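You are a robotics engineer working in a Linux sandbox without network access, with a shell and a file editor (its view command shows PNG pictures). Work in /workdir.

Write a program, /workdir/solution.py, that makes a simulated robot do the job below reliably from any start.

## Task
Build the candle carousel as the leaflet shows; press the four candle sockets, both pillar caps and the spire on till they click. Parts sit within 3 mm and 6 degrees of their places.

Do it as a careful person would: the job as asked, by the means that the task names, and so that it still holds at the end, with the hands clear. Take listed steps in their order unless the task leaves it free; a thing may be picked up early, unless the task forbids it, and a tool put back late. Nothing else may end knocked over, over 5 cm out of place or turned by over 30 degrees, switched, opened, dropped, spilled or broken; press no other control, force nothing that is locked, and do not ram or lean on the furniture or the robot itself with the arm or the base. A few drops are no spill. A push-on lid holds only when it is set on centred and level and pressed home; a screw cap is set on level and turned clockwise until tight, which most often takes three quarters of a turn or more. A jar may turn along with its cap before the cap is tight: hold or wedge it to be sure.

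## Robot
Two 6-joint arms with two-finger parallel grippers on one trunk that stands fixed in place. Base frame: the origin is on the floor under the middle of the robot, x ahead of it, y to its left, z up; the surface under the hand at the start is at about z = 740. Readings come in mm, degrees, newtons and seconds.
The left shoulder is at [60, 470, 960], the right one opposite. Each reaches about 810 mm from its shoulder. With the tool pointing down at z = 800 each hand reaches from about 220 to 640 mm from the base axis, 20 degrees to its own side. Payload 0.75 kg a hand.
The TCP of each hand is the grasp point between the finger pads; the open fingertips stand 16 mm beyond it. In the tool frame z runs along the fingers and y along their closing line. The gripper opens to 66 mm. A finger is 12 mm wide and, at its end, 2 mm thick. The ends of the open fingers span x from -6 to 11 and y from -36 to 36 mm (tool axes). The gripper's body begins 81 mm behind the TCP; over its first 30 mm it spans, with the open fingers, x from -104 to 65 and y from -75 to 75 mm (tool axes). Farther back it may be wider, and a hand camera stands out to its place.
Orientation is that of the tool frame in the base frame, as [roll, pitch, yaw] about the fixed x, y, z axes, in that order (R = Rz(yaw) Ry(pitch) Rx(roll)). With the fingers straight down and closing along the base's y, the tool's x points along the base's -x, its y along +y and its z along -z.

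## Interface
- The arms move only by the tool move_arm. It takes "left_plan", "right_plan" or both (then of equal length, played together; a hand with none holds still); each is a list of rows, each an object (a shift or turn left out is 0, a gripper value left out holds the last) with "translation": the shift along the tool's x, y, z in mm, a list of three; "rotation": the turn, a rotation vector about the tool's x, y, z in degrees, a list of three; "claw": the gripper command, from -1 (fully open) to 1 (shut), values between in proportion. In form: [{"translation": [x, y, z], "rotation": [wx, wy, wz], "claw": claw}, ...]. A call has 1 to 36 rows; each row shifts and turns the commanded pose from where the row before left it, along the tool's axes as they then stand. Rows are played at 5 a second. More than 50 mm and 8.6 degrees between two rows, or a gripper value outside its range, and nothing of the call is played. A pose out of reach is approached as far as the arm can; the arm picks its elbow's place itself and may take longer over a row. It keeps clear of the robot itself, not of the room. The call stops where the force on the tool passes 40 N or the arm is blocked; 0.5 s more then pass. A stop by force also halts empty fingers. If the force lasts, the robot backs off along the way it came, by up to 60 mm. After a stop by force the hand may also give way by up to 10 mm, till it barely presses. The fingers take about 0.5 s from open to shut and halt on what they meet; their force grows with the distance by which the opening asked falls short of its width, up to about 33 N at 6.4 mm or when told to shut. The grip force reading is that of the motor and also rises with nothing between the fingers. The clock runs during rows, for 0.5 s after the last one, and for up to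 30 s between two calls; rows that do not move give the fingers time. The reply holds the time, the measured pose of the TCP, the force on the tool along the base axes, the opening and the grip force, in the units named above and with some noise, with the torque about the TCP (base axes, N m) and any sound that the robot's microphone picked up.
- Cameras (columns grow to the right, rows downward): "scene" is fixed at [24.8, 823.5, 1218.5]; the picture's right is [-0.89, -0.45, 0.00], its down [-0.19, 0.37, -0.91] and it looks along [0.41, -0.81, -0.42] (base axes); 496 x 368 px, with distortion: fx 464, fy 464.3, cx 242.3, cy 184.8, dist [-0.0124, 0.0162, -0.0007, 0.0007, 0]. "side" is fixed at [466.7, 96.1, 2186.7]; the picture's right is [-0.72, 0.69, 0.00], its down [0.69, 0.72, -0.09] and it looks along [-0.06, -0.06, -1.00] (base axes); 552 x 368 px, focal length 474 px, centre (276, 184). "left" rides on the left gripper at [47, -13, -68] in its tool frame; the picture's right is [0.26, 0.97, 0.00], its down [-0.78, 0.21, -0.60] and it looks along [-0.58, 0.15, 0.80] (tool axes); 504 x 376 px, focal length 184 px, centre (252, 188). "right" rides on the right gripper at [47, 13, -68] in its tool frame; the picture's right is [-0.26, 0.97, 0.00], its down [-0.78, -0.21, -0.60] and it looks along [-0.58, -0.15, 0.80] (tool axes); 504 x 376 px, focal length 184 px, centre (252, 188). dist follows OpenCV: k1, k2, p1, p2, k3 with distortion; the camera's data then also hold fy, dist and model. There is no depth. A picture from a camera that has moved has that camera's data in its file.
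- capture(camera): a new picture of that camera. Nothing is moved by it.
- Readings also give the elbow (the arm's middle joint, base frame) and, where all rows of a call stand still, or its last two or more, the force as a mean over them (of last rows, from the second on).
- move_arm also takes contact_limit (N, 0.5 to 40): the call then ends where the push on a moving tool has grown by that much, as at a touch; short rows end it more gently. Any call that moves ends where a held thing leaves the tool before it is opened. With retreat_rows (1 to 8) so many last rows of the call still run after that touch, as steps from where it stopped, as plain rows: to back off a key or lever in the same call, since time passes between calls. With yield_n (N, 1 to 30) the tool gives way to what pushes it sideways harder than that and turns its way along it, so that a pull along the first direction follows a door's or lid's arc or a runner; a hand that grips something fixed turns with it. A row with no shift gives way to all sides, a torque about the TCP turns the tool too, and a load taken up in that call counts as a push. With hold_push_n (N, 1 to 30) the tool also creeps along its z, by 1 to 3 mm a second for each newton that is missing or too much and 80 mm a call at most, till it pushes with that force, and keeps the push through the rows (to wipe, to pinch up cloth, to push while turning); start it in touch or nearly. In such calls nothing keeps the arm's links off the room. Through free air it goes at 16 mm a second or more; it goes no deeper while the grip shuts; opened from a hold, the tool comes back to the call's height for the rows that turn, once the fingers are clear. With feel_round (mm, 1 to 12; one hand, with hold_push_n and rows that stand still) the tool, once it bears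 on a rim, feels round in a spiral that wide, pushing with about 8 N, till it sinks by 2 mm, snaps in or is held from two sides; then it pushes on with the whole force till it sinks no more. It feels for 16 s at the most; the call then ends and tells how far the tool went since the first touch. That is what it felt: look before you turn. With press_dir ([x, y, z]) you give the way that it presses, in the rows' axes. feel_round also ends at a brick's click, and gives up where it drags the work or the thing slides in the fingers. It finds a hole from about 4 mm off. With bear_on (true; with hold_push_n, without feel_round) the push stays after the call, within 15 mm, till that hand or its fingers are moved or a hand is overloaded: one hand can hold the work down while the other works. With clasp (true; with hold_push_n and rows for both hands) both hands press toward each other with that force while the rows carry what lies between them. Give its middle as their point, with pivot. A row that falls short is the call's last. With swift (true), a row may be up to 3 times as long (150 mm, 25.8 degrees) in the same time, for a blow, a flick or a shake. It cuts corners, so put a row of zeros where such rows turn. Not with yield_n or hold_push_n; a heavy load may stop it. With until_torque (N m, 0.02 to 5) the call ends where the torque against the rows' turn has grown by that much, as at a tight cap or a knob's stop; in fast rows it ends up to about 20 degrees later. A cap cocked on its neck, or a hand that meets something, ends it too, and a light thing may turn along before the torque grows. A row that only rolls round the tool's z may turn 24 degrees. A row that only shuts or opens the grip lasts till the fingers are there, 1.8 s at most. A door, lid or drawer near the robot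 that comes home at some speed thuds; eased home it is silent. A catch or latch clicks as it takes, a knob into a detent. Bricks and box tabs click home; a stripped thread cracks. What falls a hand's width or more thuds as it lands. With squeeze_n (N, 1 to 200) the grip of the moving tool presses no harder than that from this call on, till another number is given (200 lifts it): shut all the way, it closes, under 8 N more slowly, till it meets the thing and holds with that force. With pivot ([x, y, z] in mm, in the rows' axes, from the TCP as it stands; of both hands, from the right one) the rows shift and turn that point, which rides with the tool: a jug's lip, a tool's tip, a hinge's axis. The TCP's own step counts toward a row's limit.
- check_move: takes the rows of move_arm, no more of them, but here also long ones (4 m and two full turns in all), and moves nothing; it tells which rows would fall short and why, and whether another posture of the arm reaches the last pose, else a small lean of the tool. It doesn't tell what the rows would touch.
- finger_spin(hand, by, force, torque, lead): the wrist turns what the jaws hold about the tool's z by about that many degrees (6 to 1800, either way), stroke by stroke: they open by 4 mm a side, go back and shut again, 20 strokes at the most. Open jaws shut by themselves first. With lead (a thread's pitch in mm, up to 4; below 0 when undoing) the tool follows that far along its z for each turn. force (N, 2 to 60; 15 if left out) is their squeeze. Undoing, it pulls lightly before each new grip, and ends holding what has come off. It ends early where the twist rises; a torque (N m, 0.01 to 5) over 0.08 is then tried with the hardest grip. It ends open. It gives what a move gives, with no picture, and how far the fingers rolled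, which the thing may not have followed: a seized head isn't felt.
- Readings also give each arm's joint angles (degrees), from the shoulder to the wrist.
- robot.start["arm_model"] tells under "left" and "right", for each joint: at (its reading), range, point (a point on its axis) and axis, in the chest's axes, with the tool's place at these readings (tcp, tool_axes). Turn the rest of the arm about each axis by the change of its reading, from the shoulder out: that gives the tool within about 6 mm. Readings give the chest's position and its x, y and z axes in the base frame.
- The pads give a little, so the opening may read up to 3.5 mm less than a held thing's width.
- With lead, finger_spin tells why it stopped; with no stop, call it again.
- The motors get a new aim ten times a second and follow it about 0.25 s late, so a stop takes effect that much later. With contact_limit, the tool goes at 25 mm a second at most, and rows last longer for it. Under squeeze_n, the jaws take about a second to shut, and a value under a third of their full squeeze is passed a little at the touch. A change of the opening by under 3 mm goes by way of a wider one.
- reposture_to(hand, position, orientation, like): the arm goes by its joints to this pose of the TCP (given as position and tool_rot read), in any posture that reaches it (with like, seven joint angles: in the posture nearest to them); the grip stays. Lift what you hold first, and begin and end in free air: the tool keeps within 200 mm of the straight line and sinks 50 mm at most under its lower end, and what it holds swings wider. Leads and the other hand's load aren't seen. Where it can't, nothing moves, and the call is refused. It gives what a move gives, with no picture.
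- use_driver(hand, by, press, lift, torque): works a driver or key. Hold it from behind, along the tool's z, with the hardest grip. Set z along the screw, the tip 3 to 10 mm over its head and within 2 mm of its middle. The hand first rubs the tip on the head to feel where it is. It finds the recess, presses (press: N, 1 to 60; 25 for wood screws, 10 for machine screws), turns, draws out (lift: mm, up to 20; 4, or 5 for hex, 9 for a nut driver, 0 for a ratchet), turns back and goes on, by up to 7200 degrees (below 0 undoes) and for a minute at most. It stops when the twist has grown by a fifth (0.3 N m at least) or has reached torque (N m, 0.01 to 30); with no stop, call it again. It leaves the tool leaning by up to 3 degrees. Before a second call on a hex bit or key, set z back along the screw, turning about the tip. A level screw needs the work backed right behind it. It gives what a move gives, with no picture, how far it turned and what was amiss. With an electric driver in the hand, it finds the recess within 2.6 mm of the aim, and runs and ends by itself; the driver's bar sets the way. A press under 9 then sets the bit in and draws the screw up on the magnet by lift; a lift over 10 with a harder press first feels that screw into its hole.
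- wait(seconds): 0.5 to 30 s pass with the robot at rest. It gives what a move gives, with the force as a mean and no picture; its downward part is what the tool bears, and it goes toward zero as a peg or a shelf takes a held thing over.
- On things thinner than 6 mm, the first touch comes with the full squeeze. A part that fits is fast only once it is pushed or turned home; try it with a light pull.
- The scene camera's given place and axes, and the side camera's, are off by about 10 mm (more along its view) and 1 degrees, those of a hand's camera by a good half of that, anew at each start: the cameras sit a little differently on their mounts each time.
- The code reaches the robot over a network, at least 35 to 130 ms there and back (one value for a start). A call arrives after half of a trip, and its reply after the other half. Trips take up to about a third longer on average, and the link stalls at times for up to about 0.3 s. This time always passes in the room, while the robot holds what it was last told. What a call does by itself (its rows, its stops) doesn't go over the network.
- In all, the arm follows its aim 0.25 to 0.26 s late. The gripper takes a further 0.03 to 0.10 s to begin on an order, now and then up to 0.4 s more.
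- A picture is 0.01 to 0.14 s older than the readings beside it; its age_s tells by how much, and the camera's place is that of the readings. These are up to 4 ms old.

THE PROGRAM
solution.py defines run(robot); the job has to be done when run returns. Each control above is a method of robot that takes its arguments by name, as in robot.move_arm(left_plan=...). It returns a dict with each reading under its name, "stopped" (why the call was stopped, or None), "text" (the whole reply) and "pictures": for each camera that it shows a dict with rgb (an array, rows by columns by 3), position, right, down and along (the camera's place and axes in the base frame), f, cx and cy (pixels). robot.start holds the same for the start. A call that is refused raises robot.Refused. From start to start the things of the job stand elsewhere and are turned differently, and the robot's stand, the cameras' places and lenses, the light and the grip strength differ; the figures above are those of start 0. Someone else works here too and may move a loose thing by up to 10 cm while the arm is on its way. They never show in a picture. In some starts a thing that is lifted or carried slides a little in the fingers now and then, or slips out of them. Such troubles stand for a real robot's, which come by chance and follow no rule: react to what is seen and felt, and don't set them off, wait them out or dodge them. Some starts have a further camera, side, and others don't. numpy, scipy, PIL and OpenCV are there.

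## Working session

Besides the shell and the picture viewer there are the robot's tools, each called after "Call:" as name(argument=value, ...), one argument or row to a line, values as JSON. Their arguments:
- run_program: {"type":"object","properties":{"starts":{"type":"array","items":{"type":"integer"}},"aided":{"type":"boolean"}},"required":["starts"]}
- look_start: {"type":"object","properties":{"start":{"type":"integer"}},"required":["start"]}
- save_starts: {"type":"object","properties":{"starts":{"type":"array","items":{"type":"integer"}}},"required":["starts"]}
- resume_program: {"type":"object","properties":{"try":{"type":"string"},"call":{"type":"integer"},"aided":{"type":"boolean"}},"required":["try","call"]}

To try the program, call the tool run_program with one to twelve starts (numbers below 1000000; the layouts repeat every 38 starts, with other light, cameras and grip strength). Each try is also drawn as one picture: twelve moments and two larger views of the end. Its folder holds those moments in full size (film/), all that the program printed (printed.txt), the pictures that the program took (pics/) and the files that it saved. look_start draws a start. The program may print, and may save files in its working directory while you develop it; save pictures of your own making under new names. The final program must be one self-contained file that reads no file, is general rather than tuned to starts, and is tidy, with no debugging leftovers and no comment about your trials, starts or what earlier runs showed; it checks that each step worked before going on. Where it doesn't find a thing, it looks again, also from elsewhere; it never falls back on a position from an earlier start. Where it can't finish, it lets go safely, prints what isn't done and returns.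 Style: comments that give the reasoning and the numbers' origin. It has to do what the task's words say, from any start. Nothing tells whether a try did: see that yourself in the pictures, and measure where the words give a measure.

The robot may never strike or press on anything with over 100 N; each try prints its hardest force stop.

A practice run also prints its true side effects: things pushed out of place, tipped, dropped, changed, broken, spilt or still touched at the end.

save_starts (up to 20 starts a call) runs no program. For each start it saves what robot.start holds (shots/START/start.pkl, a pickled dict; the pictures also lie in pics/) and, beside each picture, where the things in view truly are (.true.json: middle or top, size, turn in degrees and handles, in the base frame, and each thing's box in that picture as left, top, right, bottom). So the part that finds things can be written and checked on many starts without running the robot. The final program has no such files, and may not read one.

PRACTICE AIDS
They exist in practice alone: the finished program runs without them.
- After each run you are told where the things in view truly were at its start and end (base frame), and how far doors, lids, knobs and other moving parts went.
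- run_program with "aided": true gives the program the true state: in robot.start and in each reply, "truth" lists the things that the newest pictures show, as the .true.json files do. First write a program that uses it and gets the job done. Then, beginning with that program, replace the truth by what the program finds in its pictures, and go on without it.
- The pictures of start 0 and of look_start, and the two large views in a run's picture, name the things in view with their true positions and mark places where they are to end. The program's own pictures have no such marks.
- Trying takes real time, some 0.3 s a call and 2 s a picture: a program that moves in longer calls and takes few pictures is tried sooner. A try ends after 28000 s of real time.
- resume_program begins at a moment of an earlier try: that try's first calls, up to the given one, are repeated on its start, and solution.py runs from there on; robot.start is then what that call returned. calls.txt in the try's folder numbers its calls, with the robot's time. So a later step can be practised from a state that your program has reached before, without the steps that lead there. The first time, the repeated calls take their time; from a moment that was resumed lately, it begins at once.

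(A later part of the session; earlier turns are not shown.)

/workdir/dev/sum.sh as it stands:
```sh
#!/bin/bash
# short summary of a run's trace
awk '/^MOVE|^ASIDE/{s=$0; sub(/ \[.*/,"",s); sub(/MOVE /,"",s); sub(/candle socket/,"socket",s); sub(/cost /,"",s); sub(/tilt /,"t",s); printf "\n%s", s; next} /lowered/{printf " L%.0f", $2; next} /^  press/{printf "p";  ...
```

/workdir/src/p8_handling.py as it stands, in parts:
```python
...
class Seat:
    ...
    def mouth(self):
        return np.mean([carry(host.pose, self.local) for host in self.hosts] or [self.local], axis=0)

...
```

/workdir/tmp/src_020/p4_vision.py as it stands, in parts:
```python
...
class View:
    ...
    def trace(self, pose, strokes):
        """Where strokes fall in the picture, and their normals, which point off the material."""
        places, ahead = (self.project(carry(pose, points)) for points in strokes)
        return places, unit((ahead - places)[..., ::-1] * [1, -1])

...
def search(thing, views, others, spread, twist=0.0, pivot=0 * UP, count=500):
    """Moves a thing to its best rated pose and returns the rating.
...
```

Call:
run_program(
  starts=[164,180,181,183,189,178,165,153],
  aided=true,
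)

```text
start 164: the program ran to its end; ended at 619 s after 364 calls; force stops 0; side effects: none; picture: runs/021_start164/film.png
truly, at the start (base frame, mm): carousel base middle [549.0, 13.0, 749.0], turned -104.0 degrees; red candle middle [388.0, 361.0, 780.0], turned -89.0 degrees; red candle middle [389.0, 305.0, 780.0], turned -89.0 degrees; red candle middle [390.0, 250.0, 780.0], turned -89.0 degrees; red candle middle [392.0, 194.0, 780.0], turned -89.0 degrees; spindle bush middle [482.0, -267.0, 750.0], turned -130.0 degrees; turntable middle [638.0, -320.0, 844.0], turned -89.0 degrees; wooden tree middle [475.0, -143.0, 766.0], turned -161.0 degrees; wooden tree middle [350.0, -153.0, 766.0], turned 38.0 degrees; wooden tree middle [419.0, -181.0, 766.0], turned 123.0 degrees; pillar middle [637.0, -175.0, 818.0], turned -89.0 degrees; pillar middle [637.0, -230.0, 818.0], turned -89.0 degrees; cross bar middle [390.0, -356.0, 745.0], turned -21.0 degrees; carousel fan middle [576.0, 370.0, 756.0], turned -15.0 degrees; candle socket middle [332.0, 360.0, 763.0], turned -89.0 degrees; candle socket middle [333.0, 304.0, 763.0], turned -89.0 degrees
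truly, at the end (base frame, mm): carousel base middle [411.0, 2.0, 749.0], turned -104.0 degrees; red candle middle [389.0, 361.0, 780.0], turned -88.0 degrees; red candle middle [391.0, 305.0, 780.0], turned -88.0 degrees; red candle middle [393.0, 249.0, 780.0], turned -88.0 degrees; red candle middle [395.0, 193.0, 780.0], turned -88.0 degrees; spindle bush middle [482.0, -267.0, 750.0], turned -130.0 degrees; turntable middle [638.0, -320.0, 844.0], turned -89.0 degrees; wooden tree middle [475.0, -143.0, 766.0], turned -161.0 degrees; wooden tree middle [350.0, -153.0, 766.0], turned 38.0 degrees; wooden tree middle [419.0, -181.0, 766.0], turned 123.0 degrees; pillar middle [637.0, -175.0, 818.0], turned -89.0 degrees; pillar middle [637.0, -230.0, 818.0], turned -89.0 degrees; cross bar middle [390.0, -356.0, 745.0], turned -21.0 degrees; carousel fan middle [576.0, 370.0, 756.0], turned -15.0 degrees; candle socket middle [369.0, 71.0, 763.0], turned -124.0 degrees; candle socket middle [342.0, -40.0, 763.0], turned -58.0 degrees

start 180: the program ran to its end; ended at 548 s after 320 calls; force stops 0; side effects: none; picture: runs/021_start180/film.png
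truly, at the start (base frame, mm): carousel base middle [474.0, 1.0, 749.0], turned -92.0 degrees; red candle middle [365.0, 314.0, 780.0], turned -91.0 degrees; red candle middle [363.0, 258.0, 780.0], turned -91.0 degrees; red candle middle [362.0, 202.0, 780.0], turned -91.0 degrees; red candle middle [361.0, 146.0, 780.0], turned -91.0 degrees; spindle bush middle [456.0, -140.0, 750.0], turned 119.0 degrees; turntable middle [565.0, -374.0, 844.0], turned -93.0 degrees; wooden tree middle [279.0, 68.0, 766.0], turned 87.0 degrees; wooden tree middle [616.0, 43.0, 766.0], turned -58.0 degrees; wooden tree middle [407.0, -218.0, 766.0], turned -17.0 degrees; pillar middle [572.0, -229.0, 818.0], turned -93.0 degrees; pillar middle [569.0, -284.0, 818.0], turned -93.0 degrees; cross bar middle [430.0, -436.0, 745.0], turned 53.0 degrees; carousel fan middle [505.0, 305.0, 756.0], turned -108.0 degrees; candle socket middle [309.0, 316.0, 763.0], turned -91.0 degrees; candle socket middle [307.0, 260.0, 763.0], turned -91.0 degrees
truly, at the end (base frame, mm): carousel base middle [406.0, -3.0, 749.0], turned -92.0 degrees; red candle middle [366.0, 313.0, 780.0], turned -92.0 degrees; red candle middle [364.0, 257.0, 780.0], turned -92.0 degrees; red candle middle [363.0, 201.0, 780.0], turned -92.0 degrees; red candle middle [361.0, 145.0, 780.0], turned -92.0 degrees; spindle bush middle [456.0, -140.0, 750.0], turned 119.0 degrees; turntable middle [565.0, -374.0, 844.0], turned -93.0 degrees; wooden tree middle [279.0, 68.0, 766.0], turned 87.0 degrees; wooden tree middle [616.0, 43.0, 766.0], turned -58.0 degrees; wooden tree middle [407.0, -218.0, 766.0], turned -17.0 degrees; pillar middle [572.0, -229.0, 818.0], turned -93.0 degrees; pillar middle [569.0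, -284.0, 818.0], turned -93.0 degrees; cross bar middle [430.0, -436.0, 745.0], turned 53.0 degrees; carousel fan middle [505.0, 305.0, 756.0], turned -108.0 degrees; candle socket middle [351.0, 56.0, 763.0], turned -121.0 degrees; candle socket middle [465.0, 51.0, 763.0], turned -51.0 degrees

start 181: the program ran to its end; ended at 592 s after 378 calls; force stops 0; side effects: none; picture: runs/021_start181/film.png
truly, at the start (base frame, mm): carousel base middle [519.0, -67.0, 749.0], turned -93.0 degrees; red candle middle [400.0, 262.0, 780.0], turned -81.0 degrees; red candle middle [409.0, 206.0, 780.0], turned -81.0 degrees; red candle middle [418.0, 151.0, 780.0], turned -81.0 degrees; red candle middle [426.0, 96.0, 780.0], turned -81.0 degrees; spindle bush middle [346.0, -169.0, 750.0], turned -166.0 degrees; turntable middle [624.0, -369.0, 844.0], turned -87.0 degrees; wooden tree middle [400.0, -415.0, 766.0], turned 147.0 degrees; wooden tree middle [492.0, -278.0, 766.0], turned 108.0 degrees; wooden tree middle [482.0, -408.0, 766.0], turned 143.0 degrees; pillar middle [616.0, -224.0, 818.0], turned -87.0 degrees; pillar middle [619.0, -279.0, 818.0], turned -87.0 degrees; cross bar middle [344.0, -278.0, 745.0], turned 113.0 degrees; carousel fan middle [643.0, 232.0, 756.0], turned 178.0 degrees; candle socket middle [345.0, 253.0, 763.0], turned -81.0 degrees; candle socket middle [354.0, 197.0, 763.0], turned -81.0 degrees
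truly, at the end (base frame, mm): carousel base middle [413.0, -56.0, 749.0], turned -93.0 degrees; red candle middle [400.0, 262.0, 780.0], turned -81.0 degrees; red candle middle [409.0, 206.0, 780.0], turned -81.0 degrees; red candle middle [417.0, 151.0, 780.0], turned -81.0 degrees; red candle middle [426.0, 96.0, 780.0], turned -81.0 degrees; spindle bush middle [346.0, -169.0, 750.0], turned -166.0 degrees; turntable middle [624.0, -369.0, 844.0], turned -87.0 degrees; wooden tree middle [400.0, -415.0, 766.0], turned 147.0 degrees; wooden tree middle [492.0, -278.0, 766.0], turned 108.0 degrees; wooden tree middle [482.0, -408.0, 766.0], turned 143.0 degrees; pillar middle [616.0, -224.0, 818.0], turned -87.0 degrees; pillar middle [619.0, -279.0, 818.0], turned -87.0 degrees; cross bar middle [344.0, -278.0, 745.0], turned 113.0 degrees; carousel fan middle [643.0, 232.0, 756.0], turned 178.0 degrees; candle socket middle [360.0, 4.0, 763.0], turned -73.0 degrees; candle socket middle [473.0, -3.0, 763.0], turned -37.0 degrees

start 183: the program ran to its end; ended at 952 s after 544 calls; force stops 0; side effects: none; picture: runs/021_start183/film.png
truly, at the start (base frame, mm): carousel base middle [569.0, 49.0, 749.0], turned 6.0 degrees; red candle middle [415.0, 390.0, 780.0], turned -93.0 degrees; red candle middle [412.0, 334.0, 780.0], turned -93.0 degrees; red candle middle [409.0, 278.0, 780.0], turned -93.0 degrees; red candle middle [406.0, 222.0, 780.0], turned -93.0 degrees; spindle bush middle [462.0, -153.0, 750.0], turned 127.0 degrees; turntable middle [591.0, -259.0, 844.0], turned -92.0 degrees; wooden tree middle [609.0, 217.0, 766.0], turned 140.0 degrees; wooden tree middle [332.0, 84.0, 766.0], turned -69.0 degrees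; wooden tree middle [713.0, -283.0, 766.0], turned 26.0 degrees; pillar middle [597.0, -114.0, 818.0], turned -92.0 degrees; pillar middle [594.0, -169.0, 818.0], turned -92.0 degrees; cross bar middle [412.0, -317.0, 745.0], turned 141.0 degrees; carousel fan middle [590.0, 386.0, 756.0], turned 59.0 degrees; candle socket middle [359.0, 393.0, 763.0], turned -93.0 degrees; candle socket middle [356.0, 337.0, 763.0], turned -93.0 degrees
truly, at the end (base frame, mm): carousel base middle [409.0, 4.0, 749.0], turned 7.0 degrees; red candle middle [416.0, 389.0, 780.0], turned -93.0 degrees; red candle middle [413.0, 333.0, 780.0], turned -93.0 degrees; red candle middle [411.0, 277.0, 780.0], turned -93.0 degrees; red candle middle [408.0, 221.0, 780.0], turned -93.0 degrees; spindle bush middle [462.0, -153.0, 750.0], turned 127.0 degrees; turntable middle [591.0, -259.0, 844.0], turned -92.0 degrees; wooden tree middle [609.0, 217.0, 766.0], turned 140.0 degrees; wooden tree middle [506.0, 252.0, 766.0], turned -39.0 degrees; wooden tree middle [713.0, -283.0, 766.0], turned 26.0 degrees; pillar middle [597.0, -114.0, 818.0], turned -92.0 degrees; pillar middle [594.0, -169.0, 818.0], turned -92.0 degrees; cross bar middle [412.0, -317.0, 745.0], turned 141.0 degrees; carousel fan middle [590.0, 386.0, 756.0], turned 59.0 degrees; candle socket middle [345.0, 54.0, 763.0], turned -136.0 degrees; candle socket middle [458.0, 68.0, 763.0], turned -54.0 degrees

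start 189: the program ran to its end; ended at 625 s after 363 calls; force stops 0; side effects: none; picture: runs/021_start189/film.png
truly, at the start (base frame, mm): carousel base middle [515.0, 48.0, 749.0], turned -84.0 degrees; red candle middle [336.0, 333.0, 780.0], turned -91.0 degrees; red candle middle [335.0, 277.0, 780.0], turned -91.0 degrees; red candle middle [335.0, 221.0, 780.0], turned -91.0 degrees; red candle middle [334.0, 165.0, 780.0], turned -91.0 degrees; spindle bush middle [389.0, -265.0, 750.0], turned 35.0 degrees; turntable middle [576.0, -303.0, 844.0], turned -81.0 degrees; wooden tree middle [436.0, -221.0, 766.0], turned 129.0 degrees; wooden tree middle [361.0, -66.0, 766.0], turned 126.0 degrees; wooden tree middle [393.0, -121.0, 766.0], turned 43.0 degrees; pillar middle [554.0, -160.0, 818.0], turned -81.0 degrees; pillar middle [562.0, -214.0, 818.0], turned -81.0 degrees; cross bar middle [337.0, -337.0, 745.0], turned 97.0 degrees; carousel fan middle [514.0, 278.0, 756.0], turned -90.0 degrees; candle socket middle [280.0, 334.0, 763.0], turned -91.0 degrees; candle socket middle [279.0, 278.0, 763.0], turned -91.0 degrees
truly, at the end (base frame, mm): carousel base middle [439.0, 8.0, 749.0], turned -81.0 degrees; red candle middle [337.0, 330.0, 780.0], turned -91.0 degrees; red candle middle [336.0, 274.0, 780.0], turned -91.0 degrees; red candle middle [335.0, 218.0, 780.0], turned -91.0 degrees; red candle middle [334.0, 162.0, 780.0], turned -91.0 degrees; spindle bush middle [389.0, -265.0, 750.0], turned 35.0 degrees; turntable middle [576.0, -303.0, 844.0], turned -81.0 degrees; wooden tree middle [436.0, -221.0, 766.0], turned 129.0 degrees; wooden tree middle [556.0, -443.0, 766.0], turned 66.0 degrees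; wooden tree middle [393.0, -121.0, 766.0], turned 43.0 degrees; pillar middle [554.0, -160.0, 818.0], turned -81.0 degrees; pillar middle [562.0, -214.0, 818.0], turned -81.0 degrees; cross bar middle [337.0, -337.0, 745.0], turned 97.0 degrees; carousel fan middle [514.0, 278.0, 756.0], turned -90.0 degrees; candle socket middle [374.0, 56.0, 763.0], turned -111.0 degrees; candle socket middle [486.0, 74.0, 763.0], turned -23.0 degrees

start 178: the program ran to its end; ended at 665 s after 402 calls; force stops 0; side effects: none; picture: runs/021_start178/film.png
truly, at the start (base frame, mm): carousel base middle [546.0, -67.0, 749.0], turned -90.0 degrees; red candle middle [403.0, 247.0, 780.0], turned -92.0 degrees; red candle middle [401.0, 191.0, 780.0], turned -92.0 degrees; red candle middle [399.0, 135.0, 780.0], turned -92.0 degrees; red candle middle [396.0, 79.0, 780.0], turned -92.0 degrees; spindle bush middle [480.0, -476.0, 750.0], turned -119.0 degrees; turntable middle [556.0, -379.0, 844.0], turned -87.0 degrees; wooden tree middle [327.0, -67.0, 766.0], turned -85.0 degrees; wooden tree middle [413.0, -414.0, 766.0], turned -153.0 degrees; wooden tree middle [271.0, -397.0, 766.0], turned 76.0 degrees; pillar middle [550.0, -234.0, 818.0], turned -87.0 degrees; pillar middle [552.0, -289.0, 818.0], turned -87.0 degrees; cross bar middle [373.0, -279.0, 745.0], turned -151.0 degrees; carousel fan middle [558.0, 170.0, 756.0], turned 19.0 degrees; candle socket middle [347.0, 250.0, 763.0], turned -92.0 degrees; candle socket middle [345.0, 194.0, 763.0], turned -92.0 degrees
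truly, at the end (base frame, mm): carousel base middle [355.0, -67.0, 749.0], turned -89.0 degrees; red candle middle [404.0, 247.0, 780.0], turned -92.0 degrees; red candle middle [401.0, 191.0, 780.0], turned -92.0 degrees; red candle middle [399.0, 135.0, 780.0], turned -92.0 degrees; red candle middle [397.0, 79.0, 780.0], turned -92.0 degrees; spindle bush middle [480.0, -476.0, 750.0], turned -119.0 degrees; turntable middle [556.0, -379.0, 844.0], turned -87.0 degrees; wooden tree middle [442.0, -333.0, 766.0], turned -115.0 degrees; wooden tree middle [413.0, -414.0, 766.0], turned -153.0 degrees; wooden tree middle [271.0, -397.0, 766.0], turned 76.0 degrees; pillar middle [550.0, -234.0, 818.0], turned -87.0 degrees; pillar middle [552.0, -289.0, 818.0], turned -87.0 degrees; cross bar middle [373.0, -279.0, 745.0], turned -151.0 degrees; carousel fan middle [558.0, 170.0, 756.0], turned 19.0 degrees; candle socket middle [297.0, -11.0, 763.0], turned -111.0 degrees; candle socket middle [411.0, -9.0, 763.0], turned -92.0 degrees

start 165: the program ran to its end; ended at 731 s after 423 calls; force stops 0; side effects: none; picture: runs/021_start165/film.png
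truly, at the start (base frame, mm): carousel base middle [555.0, 79.0, 749.0], turned -91.0 degrees; red candle middle [438.0, 412.0, 780.0], turned -83.0 degrees; red candle middle [444.0, 357.0, 780.0], turned -83.0 degrees; red candle middle [451.0, 301.0, 780.0], turned -83.0 degrees; red candle middle [457.0, 245.0, 780.0], turned -83.0 degrees; spindle bush middle [337.0, -50.0, 750.0], turned 125.0 degrees; turntable middle [618.0, -288.0, 844.0], turned -94.0 degrees; wooden tree middle [479.0, -327.0, 766.0], turned -58.0 degrees; wooden tree middle [492.0, -248.0, 766.0], turned -71.0 degrees; wooden tree middle [480.0, -86.0, 766.0], turned 112.0 degrees; pillar middle [628.0, -144.0, 818.0], turned -94.0 degrees; pillar middle [624.0, -198.0, 818.0], turned -94.0 degrees; cross bar middle [407.0, 36.0, 745.0], turned 90.0 degrees; carousel fan middle [618.0, 434.0, 756.0], turned 122.0 degrees; candle socket middle [382.0, 406.0, 763.0], turned -83.0 degrees; candle socket middle [389.0, 350.0, 763.0], turned -83.0 degrees
truly, at the end (base frame, mm): carousel base middle [405.0, 3.0, 749.0], turned -91.0 degrees; red candle middle [439.0, 411.0, 780.0], turned -83.0 degrees; red candle middle [446.0, 356.0, 780.0], turned -83.0 degrees; red candle middle [453.0, 300.0, 780.0], turned -83.0 degrees; red candle middle [460.0, 245.0, 780.0], turned -83.0 degrees; spindle bush middle [452.0, -169.0, 750.0], turned 106.0 degrees; turntable middle [618.0, -288.0, 844.0], turned -94.0 degrees; wooden tree middle [479.0, -327.0, 766.0], turned -58.0 degrees; wooden tree middle [492.0, -248.0, 766.0], turned -71.0 degrees; wooden tree middle [539.0, -437.0, 766.0], turned 74.0 degrees; pillar middle [628.0, -144.0, 818.0], turned -94.0 degrees; pillar middle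 [624.0, -198.0, 818.0], turned -94.0 degrees; cross bar middle [615.0, 292.0, 745.0], turned -180.0 degrees; carousel fan middle [618.0, 434.0, 756.0], turned 122.0 degrees; candle socket middle [349.0, 60.0, 763.0], turned -124.0 degrees; candle socket middle [463.0, 59.0, 763.0], turned -64.0 degrees

start 153: the program ran to its end; ended at 516 s after 318 calls; force stops 0; side effects: none; picture: runs/021_start153/film.png
truly, at the start (base frame, mm): carousel base middle [470.0, -70.0, 749.0], turned -87.0 degrees; red candle middle [350.0, 311.0, 780.0], turned -86.0 degrees; red candle middle [353.0, 256.0, 780.0], turned -86.0 degrees; red candle middle [357.0, 200.0, 780.0], turned -86.0 degrees; red candle middle [360.0, 144.0, 780.0], turned -86.0 degrees; spindle bush middle [306.0, -420.0, 750.0], turned -65.0 degrees; turntable middle [510.0, -391.0, 844.0], turned -90.0 degrees; wooden tree middle [409.0, -467.0, 766.0], turned -90.0 degrees; wooden tree middle [603.0, -33.0, 766.0], turned 87.0 degrees; wooden tree middle [291.0, -105.0, 766.0], turned -158.0 degrees; pillar middle [510.0, -245.0, 818.0], turned -90.0 degrees; pillar middle [510.0, -300.0, 818.0], turned -90.0 degrees; cross bar middle [364.0, -270.0, 745.0], turned -129.0 degrees; carousel fan middle [536.0, 222.0, 756.0], turned -174.0 degrees; candle socket middle [294.0, 308.0, 763.0], turned -86.0 degrees; candle socket middle [298.0, 252.0, 763.0], turned -86.0 degrees
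truly, at the end (base frame, mm): carousel base middle [388.0, -4.0, 749.0], turned -88.0 degrees; red candle middle [350.0, 310.0, 780.0], turned -86.0 degrees; red candle middle [354.0, 254.0, 780.0], turned -86.0 degrees; red candle middle [357.0, 199.0, 780.0], turned -86.0 degrees; red candle middle [360.0, 143.0, 780.0], turned -87.0 degrees; spindle bush middle [306.0, -420.0, 750.0], turned -65.0 degrees; turntable middle [510.0, -391.0, 844.0], turned -90.0 degrees; wooden tree middle [409.0, -467.0, 766.0], turned -90.0 degrees; wooden tree middle [603.0, -33.0, 766.0], turned 87.0 degrees; wooden tree middle [291.0, -105.0, 766.0], turned -158.0 degrees; pillar middle [510.0, -245.0, 818.0], turned -90.0 degrees; pillar middle [510.0, -300.0, 818.0], turned -90.0 degrees; cross bar middle [364.0, -270.0, 745.0], turned -129.0 degrees; carousel fan middle [536.0, 222.0, 756.0], turned -174.0 degrees; candle socket middle [329.0, 51.0, 763.0], turned -108.0 degrees; candle socket middle [443.0, 55.0, 763.0], turned -39.0 degrees
```

```bash
cd /workdir; cat > tmp/t3.py <<'E'
import glob,re,sys,numpy as np
for f in sorted(glob.glob('/workdir/runs/%s_*/trace.txt'%sys.argv[1])):
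    out=''
    for l in open(f):
        if l.startswith('MOVE'): mv=re.sub(r'MOVE (.*) (l|r).* cost .* tilt (\d+).*',r'\2\3',l).strip(); mouth=np.array(re.findall(r'\[([-\d. ]+)\]',l)[-1].split(),float)
        if l.startswith('FLAT'):
            m=re.search(r'truth \[([-\d.]+), ([-\d.]+)\] z \[([\d.]+).* tilt (\d+)',l); ok=m and abs(float(m[1])-mouth[0])+abs(float(m[2])-mouth[1])<25
            if l.startswith('FLAT0'): out+='\n%s %s w%s'%(f.split('/')[-2][-3:],mv,l.split()[1])
            out+=' %s%s'%(re.search(r'\[[-\d. ]+\]',l)[0],m[4] if ok else '')
            if l.startswith('FLAT2'): F=l.split(']')[1].split()[0]
        if l.startswith('PLACED'): out+=' F'+F
        if l.startswith(('TROUBLE','STOPPED')) or 'HEARD' in l and 'snap' not in l: out+='\n'+l.strip()
    print(out,end='')
E
python tmp/t3.py 021
```

```text
153 r30 w20.50 [1.0 0.1 2.7] [2.5 2.4 1.1] [2.4 2.4 1.0] [2.1 2.2 1.1] [1.6 1.9 1.0] F15.23
153 l12 w19.80 [0.2 1.4 2.6] [0.7 -0.7 0.7] [0.6 -0.7 0.6] [0.5 -0.8 0.6] [0.4 -0.7 0.5] F13.85
153 l12 w20.10 [-1.2 1.2 3.0]1 [0.2 -0.2 0.9]1 [0.6 -0.9 0.8]1 [0.5 -0.8 0.4]0 [0.5 -0.9 0.3]0 F13.22
153 l0 w20.10 [-1.4 3.5 4.8]2 [0.7 -0.8 1.1]2 [0.6 -0.8 0.7]1 [0.6 -0.8 0.5]0 [0.6 -0.8 0.5]0 F16.21
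STOPPED 129 stopped in row 10 (left hand): the held thing left the tool; the commanded pose is now the measured one
TROUBLE the candle socket is not where it was
164 l30 w20.40 [3.3 -3.5 2.2] [1.8 -2.2 1.3] [1.7 -2.2 1.2] [0.6 -0.5 1.2] [-0.2 0.2 0.9] F14.23
164 l12 w20.40 [-1.9 1.4 8.8] [1.9 -1.9 1.1] [1.7 -1.9 1.1] [1.1 -1.7 1.1] [-1.0 1.0 0.4] F12.56
164 l12 w20.10 [-0.9 3.5 3.6]0 [1.4 -2.6 0.7]0 [1.2 -2.0 0.5]0 [-0.1 0.3 0.4]0 [-0.1 0.2 0.3]0 F13.07
164 l0 w20.40 [-1.8 2.3 5.4]2 [0.6 -1.0 1.1]2 [1.4 -2.3 0.8]2 [1.4 -2.2 0.7]1 [1.2 -2.1 0.4]0 F13.57
165 l30 w20.20 [-1.3 1.0 2.5] [0.3 -0.4 1.4] [0.9 -1.5 1.4] [0.8 -1.3 1.2] [-0.3 -0.2 1.2] F15.11
STOPPED 263 stopped in row 10 (left hand): the held thing left the tool; the commanded pose is now the measured one
TROUBLE the candle socket is not where it was
165 l12 w20.20 [-0.8 2.8 0.7] [0.9 -0.9 0.9] [1.2 -2.0 0.5] [1.1 -1.8 0.5] [1.1 -1.8 0.4] F16.24
165 l12 w20.80 [-2.3 2.3 2.1]0 [1.1 -1.0 0.4]0 [1.1 -0.9 0.4]0 [1.1 -1.0 0.3]0 [1.0 -0.9 0.4]0 F15.88
165 l0 w20.20 [3.3 -3.6 2.2]0 [0.5 -0.0 0.5]0 [0.6 -0.1 0.4]0 [0.6 -0.1 0.4]0 [0.5 -0.1 0.5]0 F11.62
178 r22 w20.20 [0.6 0.4 3.8] [1.7 1.7 1.5] [1.8 1.6 1.4] [1.9 1.3 1.4] [1.9 1.2 1.6] F18.54
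178 l22 w20.80 [-0.8 -0.9 2.7] [1.0 -1.4 1.3] [1.0 -1.3 1.4] [-0.4 1.1 1.5] [-0.7 1.7 1.0] F12.96
178 l12 w19.80 [-3.0 3.7 3.5]3 [2.4 -3.5 1.3]3 [2.4 -3.3 1.2]2 [1.1 -1.2 1.1]0 [-0.1 0.6 1.3]0 F13.44
178 l12 w21.10 [-0.2 1.4 3.7]2 [0.6 0.4 0.6]1 [0.6 0.4 0.4]0 [0.8 0.3 0.3]0 [0.8 0.4 0.4]0 F18.39
TROUBLE the base is not where it was
180 r30 w20.10 [0.5 -1.0 5.2] [0.9 1.0 2.1] [0.7 0.8 2.0] [0.8 1.0 1.7] [0.7 1.1 1.5] F14.92
180 l12 w21.10 [-1.8 2.8 3.9] [1.2 -3.5 1.4] [1.2 -3.5 1.5] [0.7 -2.9 1.4] [-0.1 -1.5 1.2] F15.29
180 l12 w19.80 [-0.6 1.0 2.4]0 [1.4 -0.9 1.3]0 [1.3 -0.9 1.2]0 [1.3 -0.9 1.3]0 [1.3 -0.8 1.3]0 F17.65
180 l0 w19.50 [-1.9 3.1 3.4]1 [0.6 -1.1 1.2]0 [0.7 -1.1 1.2]0 [0.6 -1.0 1.2]0 [0.6 -0.9 1.2]0 F22.03
181 r22 w20.90 [-2.2 -1.5 2.2] [-0.7 0.3 1.1] [0.5 1.3 1.2] [0.6 1.4 0.7] [0.3 0.9 0.5] F12.74
181 l22 w20.50 [-1.8 2.8 3.9] [1.8 -4.6 1.2] [1.7 -4.4 1.2] [0.5 -1.9 1.1] [0.3 -1.4 1.0] F16.55
181 l22 w20.90 [0.7 0.0 5.9]1 [2.6 -2.6 0.8]0 [2.4 -2.4 1.0]0 [1.3 -1.3 1.0]0 [0.8 -0.7 0.8]0 F15.47
181 l12 w20.90 [-0.4 1.3 2.2]0 [1.4 -2.7 0.7]0 [1.3 -2.7 0.7]0 [1.3 -2.6 0.8]0 [0.1 -1.0 0.5]0 F14.97
TROUBLE the right camera gets no clear pictures of the base
TROUBLE the base is not where it was
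183 l30 w20.20 [2.4 -0.7 2.4] [0.4 -1.2 1.5] [0.3 -1.1 1.5] [-0.3 0.9 1.3] [-0.3 0.8 1.2] F13.16
183 l22 w20.20 [-0.2 2.6 1.9] [2.8 -3.1 1.0] [2.7 -3.0 1.1] [2.2 -2.4 1.2] [0.8 -0.3 1.1] F16.13
183 l12 w20.20 [-1.4 0.9 3.1]2 [0.3 -0.5 1.1]2 [0.3 -0.5 0.8]1 [0.3 -0.5 0.8]1 [0.4 -0.6 0.6]1 F16.67
183 l0 w20.50 [-0.8 3.0 3.3]0 [0.5 -1.2 0.5]0 [0.5 -1.2 0.5]0 [0.6 -1.1 0.4]0 [0.5 -1.2 0.3]0 F20.60
189 r30 w20.40 [-0.6 0.6 2.8] [0.5 1.2 1.8] [0.5 1.3 1.7] [0.5 1.3 1.6] [0.4 1.2 1.2] F14.16
189 l22 w20.60 [-0.8 0.5 3.5] [0.9 -2.9 1.5] [0.9 -2.9 1.5] [0.7 -2.8 1.6] [-0.7 -0.8 1.5] F16.17
189 l12 w20.20 [-2.5 1.9 1.5]0 [1.9 -2.0 1.0]0 [1.9 -2.0 1.1]0 [0.1 -0.3 0.8]0 [0.0 -0.3 0.8]0 F17.20
189 l0 w20.20 [4.1 -4.2 4.5]0 [0.6 0.1 0.9]0 [0.6 0.1 0.8]0 [0.5 0.2 0.9]0 [0.3 0.4 0.8]0 F11.29
```

```bash
cd /workdir && for r in 164 165 180 183; do dev/sum.sh 021_start$r | cut -c1-150; done; grep -v "inch\|travel\|viewpoint\|^  #" runs/021_start180/trace.txt | awk '/STATION/{f=1} f{print} /DRAWN/{exit}' | cut -c1-140; echo; grep -v "inch\|travel\|viewpoint" runs/021_start183/trace.txt | awk '{print} /DRAWN/{exit}' | cut -c1-140 | tr '\n' '~' | sed 's/~  #/ #/g' | tr '~' '\n' | head -90
```

```text
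  !#23 STATION [546.6 13.7 740.0] [404.0 4.0 740.0] 75.68 L6
  !#26 DRAWN [406.7 4.1 740.4] 76.52
socket left 3.82 t30
  !#28 STOPPED 129 stopped in row 10 (left hand): the held thing left the tool; the commanded pose is now the measured one
  !#28 TROUBLE the candle socket is not where it was
socket left 3.85 t30.. s snap L7p L-1 #43 [1.0 -1.7 0.7] 0.68 z [750 776 tilt 0
socket left 2.71 t12. s L4pp snappp L-1 #52 [-0.9 0.9 0.2] 1.09 z [750 776 tilt 0
socket left 3.17 t12.. L7 snappp L-1 #63 [0.7 -0.4 -0.6] 0.29 z [750 776 tilt 0
socket left 2.64 t0. L7 snappp L-1 #72 [0.5 -1.0 -0.4] 0.40 z [750 776 tilt 0

  !#25 STATION [555.6 80.5 740.0] [404.0 4.0 740.0] -91.12
ASIDE tree right 1.49 L-2
ASIDE bush right 1.54 L0
ASIDE cross bar left 1.82 L-1 L6
  !#34 DRAWN [405.1 3.6 740.2] -90.45
socket left 3.44 t30.... s L4ppppp snappp L-1 #49 [-1.3 2.1 0.7] 2.19 z [750 776 tilt 0
socket left 2.65 t12
  !#51 STOPPED 263 stopped in row 10 (left hand): the held thing left the tool; the commanded pose is now the measured one
  !#51 TROUBLE the candle socket is not where it was
socket left 2.70 t12. s L4pp snappp L-1 #62 [0.4 -0.3 -0.2] 0.57 z [750 776 tilt 0
socket left 2.47 t12. s L4pp snappp L-0 #71 [-1.1 1.1 -1.2] 1.56 z [750 776 tilt 0
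socket left 2.35 t0. L4p snappp L-0 #80 [0.5 0.3 -0.8] 0.52 z [750 776 tilt 0

  !#23 STATION [474.1 1.4 740.0] [412.0 4.0 740.0] -91.99
  !#25 TROUBLE the base is not where it was
  !#29 STATION [405.8 -4.2 740.1] [405.8 -4.2 740.1] 178.24
socket right 3.36 t30.. L4pp snappp L-2 #40 [0.2 -1.0 0.1] 0.40 z [750 776 tilt 0
socket left 3.00 t12. s L5p snappp L-1 #49 [-1.4 1.5 -0.5] 0.93 z [750 776 tilt 0
socket left 2.85 t12. L6 snappp L-1 #58 [0.8 -0.9 -1.3] 0.31 z [750 776 tilt 0
socket left 2.64 t0.. snap L7p L-1 #69 [0.4 -0.5 -0.9] 0.44 z [750 776 tilt 0

  !#24 TROUBLE the right camera gets no clear pictures of the base
  !#48 STATION [565.1 46.7 740.0] [404.0 4.0 740.0] 5.80
ASIDE tree left 1.51 L-3
ASIDE spire right 1.46 L3
ASIDE pillar cap right 1.58 L2 L6
  !#57 TROUBLE the base is not where it was
  !#61 FOUND candle socket [347.3 318.7 774.0] 107.25 0.91
  !#61 FOUND candle socket [346.9 318.1 774.1] 107.25 0.91
  !#63 FOUND candle socket [352.0 335.4 756.0] 0.00 1.01
  !#63 STATION [469.8 16.2 739.5] [404.0 4.0 740.0] -82.58 L7
  !#66 DRAWN [403.2 3.6 738.9] -81.98
socket left 3.64 t30... L-1. s snap L7p L-2 #81 [1.5 -1.4 0.9] 0.36 z [750 776 tilt 0
socket left 3.21 t22.. s L4 snappp L-1 #92 [0.6 -1.0 0.5] 0.73 z [750 776 tilt 0
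socket left 2.68 t12. snap L8p L-1 #101 [0.7 -0.8 0.4] 0.66 z [750 776 tilt 1
socket left 2.46 t0.. L5p snappp L-0 #112 [0.2 -0.4 -1.4] 0.61 z [750 776 tilt 0
STATION [474.1 1.4 740.0] [412.0 4.0 740.0] -91.99
   measure base 0.85 [-0.1 0.0 -0.0] 0.99
   measure base 0.08 [-3.6 2.2 -1.4] 0.10
TROUBLE the base is not where it was
   measure base 0.04 [-1.0 1.9 -1.4] 0.07
    candidate base [405.7 -4.3 739.9] 0.67 0.70 4 0.00
    candidate base [467.2 -42.7 740.1] 0.34 0.06 4 0.00
   carrier [0.1 0.1 0.1 -0.0 0.1 -0.0] 0.82
   measure candle rack 0.49 [-1.0 -0.4 0.7] 0.90
   measure pillar rack 0.51 [0.3 -1.2 0.4] 0.90
   measure candle socket 0.33 [0.5 -0.5 0.3] 0.83
   measure pillar 0.42 [0.5 0.4 -0.6] 0.83
   measure pillar 0.37 [0.2 -0.5 -0.7] 0.84
   measure turntable 0.46 [0.7 -0.1 0.6] 0.85
   measure fan 0.60 [0.0 -0.9 1.6] 0.92
   measure cross bar 0.51 [0.6 -1.5 -0.5] 0.79
   measure tree 0.57 [0.3 -0.5 1.1] 0.82
   measure tree 0.58 [0.3 -0.3 0.3] 0.91
   measure spire 0.43 [0.5 0.2 -0.6] 0.93
   measure bush 0.53 [0.5 -0.3 -0.4] 0.88
STATE 106 t 224.10 real 178.89 cpu 15.02
STATION [405.8 -4.2 740.1] [405.8 -4.2 740.1] 178.24
STATE 106 t 224.10 real 180.28 cpu 16.41
MOVE candle socket right cost 3.36 tilt 30 [304.8 147.6 750.2] [461.1 -62.9 758.1] final
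   carrier [0.5 0.3 0.5 0.1 0.2 -0.5] 0.83
   measure candle socket 0.45 [-0.1 0.1 -0.9] 0.88
   measure candle socket 0.59 [-0.0 0.2 0.4] 0.92
   measure candle socket 0.55 [-0.0 -0.0 0.0] 0.94
  shut 17.10 moved [-0.1 0.7 1.8]
   carrier [-0.3 0.3 0.0 0.0 -0.0 0.1] 0.76
   gauge 1.11 [88.6 77.1] off [-0.4 -3.1 14.4] lean 0.83 [-0.2 0.0 -0.0 0.0 0.5 0.5]
   carrier [0.1 0.0 0.1 0.1 0.0 0.1] 0.77
   gauge 1.11 [87.3 78.1] off [-0.3 0.9 13.4] lean 0.67 [-0.0 0.0 -0.1 -0.6 -0.5 -1.2]
  lowered 4.14 of 8 [1.7 1.5 -4.1] False 9.81
  press 0 [1.3 0.9 -4.5] False 10.54
  press 1 [0.7 -0.2 -6.7] False 9.26
  HEARD snap 145
  press 2 [0.3 -0.9 -7.8] True 12.23
  press 3 [0.3 -1.0 -8.0] True 16.85
FLAT0 20.10 [0.5 -1.0 5.2] truth [308.0, 260.0] z [750.0, 776.0] tilt 0
  lowered -2.10 of 0 [1.4 1.3 2.1] True 10.16
FLAT1 [0.9 1.0 2.1] truth [308.0, 260.0] z [750.0, 776.0] tilt 0
FLAT2 [0.7 0.8 2.0] 7.42 truth [308.0, 260.0] z [750.0, 776.0] tilt 0
FLAT2 [0.8 1.0 1.7] 9.95 truth [308.0, 260.0] z [750.0, 776.0] tilt 0
FLAT2 [0.7 1.1 1.5] 14.92 truth [308.0, 260.0] z [750.0, 776.0] tilt 0
PLACED candle socket [0.2 -1.0 0.1] 0.40 True truth [308.0, 260.0] z [750.0, 776.0] tilt 0
STATE 164 t 310.50 real 266.07 cpu 18.13
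MOVE candle socket left cost 3.00 tilt 12 [305.9 204.8 750.2] [347.0 -59.4 758.0] final
   carrier [0.2 0.3 -0.8 -0.4 0.4 0.0] 0.78
   measure candle socket 0.51 [-0.2 -1.3 0.0] 0.88
   measure candle socket 0.65 [-0.1 0.2 0.5] 0.97
   measure candle socket 0.62 [0.0 -0.0 -0.0] 0.94
  shut 17.10 moved [-0.8 -0.6 0.3]
   carrier [0.5 0.5 -0.1 -0.1 0.1 0.1] 0.74
   gauge 1.03 [81.8 72.7] off [-1.7 1.1 13.4] lean 0.41 [0.2 0.1 -0.0 -0.2 0.1 -1.5]
  stir [0.7 -1.1 -1.7]
  stirred [-0.8 0.6 -4.1]
  lowered 4.76 of 8 [0.9 -3.2 -4.8] False 9.33
  press 0 [0.5 -2.5 -6.7] False 11.18
  HEARD snap 198
  press 1 [-1.2 0.7 -8.7] True 6.56
  press 2 [-1.1 0.7 -8.8] True 14.94
FLAT0 21.10 [-1.8 2.8 3.9] truth [308.0, 260.0] z [750.0, 776.0] tilt 0
  lowered -1.41 of 0 [1.5 -4.1 1.4] True 13.11
FLAT1 [1.2 -3.5 1.4] truth [308.0, 260.0] z [750.0, 776.0] tilt 0
FLAT2 [1.2 -3.5 1.5] 12.54 truth [308.0, 260.0] z [750.0, 776.0] tilt 0
FLAT2 [0.7 -2.9 1.4] 12.20 truth [308.0, 260.0] z [750.0, 776.0] tilt 0
FLAT2 [-0.1 -1.5 1.2] 15.29 truth [308.0, 260.0] z [750.0, 776.0] tilt 0
PLACED candle socket [-1.4 1.5 -0.5] 0.93 True truth [308.0, 260.0] z [750.0, 776.0] tilt 0
STATE 217 t 395.50 real 376.99 cpu 20.04
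MOVE candle socket left cost 2.85 tilt 12 [307.2 259.9 749.2] [464.8 51.9 757.7] final
   carrier [0.5 -0.6 -1.4 -0.3 0.1 0.2] 0.77
   measure candle socket 0.51 [-0.1 0.4 0.2] 0.71
   measure candle socket 0.65 [-0.2 0.3 0.7] 0.97
   measure candle socket 0.61 [-0.0 0.0 -0.0] 0.90
  shut 17.10 moved [0.3 -0.9 -0.1]
   carrier [-0.7 0.9 -0.1 0.0 0.0 -0.3] 0.89
   gauge 0.99 [81.4 84.5] off [-0.4 0.0 14.3] lean 0.69 [-0.6 0.0 -0.1 -0.4 0.4 -0.8]
  lowered 6.37 of 8 [2.5 -2.7 -6.4] False 9.73
  HEARD snap 247
  press 0 [1.9 -1.9 -7.7] True 12.72
  press 1 [0.9 -0.9 -9.4] True 15.44
FLAT0 19.80 [-0.6 1.0 2.4] truth [465.0, 52.0] z [750.0, 776.0] tilt 0
  lowered -1.25 of 0 [1.8 -1.3 1.3] True 17.20
FLAT1 [1.4 -0.9 1.3] truth [465.0, 52.0] z [750.0, 776.0] tilt 0
FLAT2 [1.3 -0.9 1.2] 18.26 truth [465.0, 52.0] z [750.0, 776.0] tilt 0
FLAT2 [1.3 -0.9 1.3] 16.09 truth [465.0, 52.0] z [750.0, 776.0] tilt 0
FLAT2 [1.3 -0.8 1.3] 17.65 truth [465.0, 52.0] z [750.0, 776.0] tilt 0
PLACED candle socket [0.8 -0.9 -1.3] 0.31 True truth [465.0, 52.0] z [750.0, 776.0] tilt 0
STATE 265 t 463.80 real 459.69 cpu 21.49
MOVE candle socket left cost 2.64 tilt 0 [309.0 316.2 748.6] [350.3 56.3 757.9] final
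   carrier [0.0 -0.7 -0.7 -0.2 0.2 0.2] 0.83
   measure candle socket 0.52 [-0.0 -0.4 0.4] 0.89
   measure candle socket 0.63 [0.0 0.4 -0.1] 0.91
   measure candle socket 0.59 [-0.0 0.0 -0.0] 0.92
  shut 17.10 moved [-0.2 0.1 -0.5]
   carrier [-0.1 0.1 0.2 -0.1 -0.0 -0.6] 0.84
   gauge 1.07 [87.9 82.5] off [-3.2 -0.2 14.6] lean 0.52 [0.3 -0.1 -0.1 -0.5 0.1 1.1]
   carrier [-0.1 -0.3 0.1 -0.2 -0.0 0.1] 0.83
   gauge 1.09 [90.5 81.1] off [0.6 0.2 13.1] lean 0.75 [-0.1 0.0 0.1 -0.1 -0.0 -0.2]
  HEARD snap 296
  lowered 7.23 of 8 [1.4 -1.6 -7.2] True 10.31
  press 0 [0.4 -0.6 -8.9] True 13.78
FLAT0 19.50 [-1.9 3.1 3.4] truth [351.0, 56.0] z [750.0, 776.0] tilt 1
  lowered -1.17 of 0 [0.9 -1.6 1.2] True 17.47
FLAT1 [0.6 -1.1 1.2] truth [351.0, 56.0] z [750.0, 776.0] tilt 0
FLAT2 [0.7 -1.1 1.2] 18.83 truth [351.0, 56.0] z [750.0, 776.0] tilt 0
FLAT2 [0.6 -1.0 1.2] 21.55 truth [351.0, 56.0] z [750.0, 776.0] tilt 0
FLAT2 [0.6 -0.9 1.2] 22.03 truth [351.0, 56.0] z [750.0, 776.0] tilt 0
PLACED candle socket [0.4 -0.5 -0.9] 0.44 True truth [351.0, 56.0] z [750.0, 776.0] tilt 0
END 320 t 548.20 real 553.29 cpu 23.90

TEXT 1 reposture_to 
TEXT 2 move_arm left joints allow a turn about the tool's z of: [150.0, -190.0]
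TEXT 3 reposture_to 
TEXT 4 move_arm right joints allow a turn about the tool's z of: [190.0, -150.0]
TEXT 5 reposture_to 
TEXT 6 move_arm left joints allow a turn about the tool's z of: [150.0, -190.0] #0 left
TEXT 9 move_arm left joints allow a turn about the tool's z of: [160.0, -180.0] #1 left #2 left #3 left #4 left #5 left
TEXT 26 move_arm right joints allow a turn about the tool's z of: [190.0, -150.0] #6 right
TEXT 29 move_arm right joints allow a turn about the tool's z of: [180.0, -160.0] #7 right #8 right #9 right #10 right #11 right
sighting right 0.26 [0.5 0.5 1.3 0.5 0.5 0.4]
sighting right 0.29 [0.2 0.6 1.0 0.4 0.5 0.3] #12 right
sighting right 0.37 [0.2 0.2 0.6 0.7 0.5 0.2] #13 right
sighting right 0.31 [0.3 0.3 0.7 0.9 0.7 0.4] #14 right
sighting right 0.29 [0.4 0.4 0.9 0.6 0.4 0.3] #15 right
sighting right 0.35 [0.3 0.5 1.0 0.4 0.5 0.3] #16 right
sighting right 0.36 [0.4 0.4 0.8 0.3 0.3 0.2] #17 right
sighting right 0.26 [0.4 0.8 0.8 0.4 0.4 0.3] #18 right
sighting right 0.33 [0.6 0.5 1.1 0.5 0.4 0.3] #19 right
sighting right 0.40 [0.3 0.4 0.9 0.7 0.6 0.4] #20 right
sighting right 0.41 [1.0 0.3 1.2 0.5 0.5 0.4] #21 right
sighting right 0.33 [0.5 0.3 1.2 0.4 0.4 0.3] #22 right
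sighting right 0.27 [1.2 2.6 1.8 0.5 0.5 0.7] #23 right
sighting right 0.36 [0.4 0.3 1.0 0.6 0.6 0.3] #24 right
sighting right 0.27 [0.7 0.4 1.6 0.9 1.2 0.5]
TROUBLE the right camera gets no clear pictures of the base #25 left #26 left #27 left #28 left #29 left #30 left #31 right #32 right #33 right #34 right #35 right #36 right
sighting left 0.99 [0.1 0.1 0.4 0.2 0.2 0.1]
sighting left 0.98 [0.5 0.2 0.6 0.2 0.2 0.2]
sighting left 0.98 [0.4 0.5 0.6 0.2 0.2 0.2]
sighting right 0.97 [0.1 0.3 0.4 0.3 0.3 0.2]
sighting right 0.96 [0.9 0.3 1.0 0.3 0.3 0.2]
sighting right 0.95 [0.5 0.7 0.7 0.2 0.2 0.3] #37 right
sighting right 0.95 [0.8 0.9 1.1 0.3 0.3 0.3] #38 right
sighting right 0.91 [0.2 0.6 0.5 0.2 0.2 0.2] #39 right
sighting right 0.97 [0.3 0.2 0.3 0.1 0.1 0.1] #40 left
sighting left 0.99 [0.2 0.3 0.3 0.1 0.1 0.2] #41 left
sighting left 0.98 [0.3 0.3 0.4 0.2 0.1 0.1] #42 left
sighting left 0.99 [0.3 0.1 0.3 0.1 0.1 0.1]
    candidate candle rack [378.1 303.8 739.7] 0.69 0.60 4 0.00
    candidate candle rack [589.1 -197.9 739.8] 0.66 0.43 4 0.00
    candidate candle rack [586.3 -263.5 739.6] 0.37 0.22 4 0.00
    candidate candle rack [381.3 358.8 739.3] 0.37 0.33 4 0.00
  rack candle rack 0.45
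  rack pillar rack 0.49
    candidate fan [586.5 381.4 740.5] 0.52 0.55 4 0.00
    candidate fan [498.2 -654.8 739.8] 0.49 0.07 4 0.00
    candidate fan [465.1 -658.1 740.0] 0.33 0.09 4 0.00
    candidate fan [552.8 -658.8 740.1] 0.31 0.04 4 0.00
    candidate cross bar [407.4 -320.2 739.2] 0.79 0.71 4 0.00
    candidate cross bar [434.6 -342.2 739.2] 0.50 0.37 4 0.00
    candidate cross bar [351.5 -275.2 739.6] 0.49 0.38 4 0.00
    candidate cross bar [484.7 -645.5 739.9] 0.44 0.28 4 0.00
    candidate tree [328.5 80.5 740.2] 0.70 0.53 4 0.00
    candidate tree [605.0 213.0 740.7] 0.70 0.65 4 0.00
    candidate tree [707.6 -286.8 738.7] 0.43 0.42 4 0.00
    candidate tree [328.6 77.2 741.1] 0.21 0.35 4 0.00
    candidate tree [327.3 83.0 739.6] 0.20 0.40 4 0.00
    candidate tree [614.0 237.2 740.1] 0.18 0.01 4 0.00
    candidate pillar cap [390.2 -42.7 739.6] 0.66 0.66 4 0.00
    candidate pillar cap [339.9 -117.5 740.0] 0.64 0.60 4 0.00
    candidate pillar cap [435.9 439.9 739.9] 0.13 0.01 4 0.00
    candidate pillar cap [388.1 187.1 740.1] 0.10 0.00 4 0.02
    candidate pillar cap [341.2 -101.0 740.6] 0.10 0.04 4 0.00
    candidate spire [385.8 -86.5 739.5] 0.47 0.40 3 0.00
    candidate spire [608.5 -326.2 740.0] 0.12 0.01 4 0.00
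    candidate spire [836.5 -533.1 740.0] 0.09 -0.00 4 0.00
    candidate spire [761.2 -657.9 740.0] 0.09 0.00 4 0.00
    candidate bush [457.8 -156.2 740.4] 0.65 0.54 4 0.00
    candidate bush [515.6 -111.6 739.7] 0.49 0.00 4 0.00
    candidate bush [592.5 210.1 740.0] 0.48 0.20 4 0.03
    candidate bush [516.2 -134.5 739.9] 0.45 0.00 4 0.00 #43 left
sighting left 0.95 [0.1 0.1 0.1 0.1 0.1 0.1] #44 left
sighting left 0.97 [0.2 0.1 0.1 0.1 0.1 0.1] #45 left
sighting left 0.96 [0.1 0.1 0.1 0.1 0.1 0.1] #46 right
sighting right 0.99 [0.1 0.1 0.1 0.1 0.1 0.1] #47 right
sighting right 0.90 [0.2 0.1 0.1 0.1 0.1 0.2] #48 right
sighting right 0.92 [0.1 0.1 0.1 0.1 0.1 0.1]
STATE 163 t 322.50 real 233.72 cpu 14.22
STATION [565.1 46.7 740.0] [404.0 4.0 740.0] 5.80
ASIDE tree left cost 1.51 [328.4 81.6 740.9] [500.0 252.0 740.0] #49 left
   measure tree 0.68 [-0.8 1.7 0.2] 0.84 #50 left
   measure tree 0.70 [-0.1 0.2 -0.4] 0.88
   measure tree 0.73 [0.0 0.0 -0.0] 0.88
  shut 19.40 moved [-0.5 0.1 -0.7]
  lowered -2.53 of 0 [2.7 -0.5 2.5] False 12.40
ASIDE spire right cost 1.46 [386.5 -85.7 738.9] [544.0 -384.0 740.0] #51 right
   measure spire 0.32 [0.5 1.5 -0.7] 0.87 #52 right
   measure spire 0.39 [-0.1 -0.2 0.3] 0.94
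   measure spire 0.36 [0.0 0.0 -0.1] 0.94
  shut 13.00 moved [1.9 0.6 0.9]
  lowered 2.98 of 0 [2.3 0.4 -3.0] False 11.72
```

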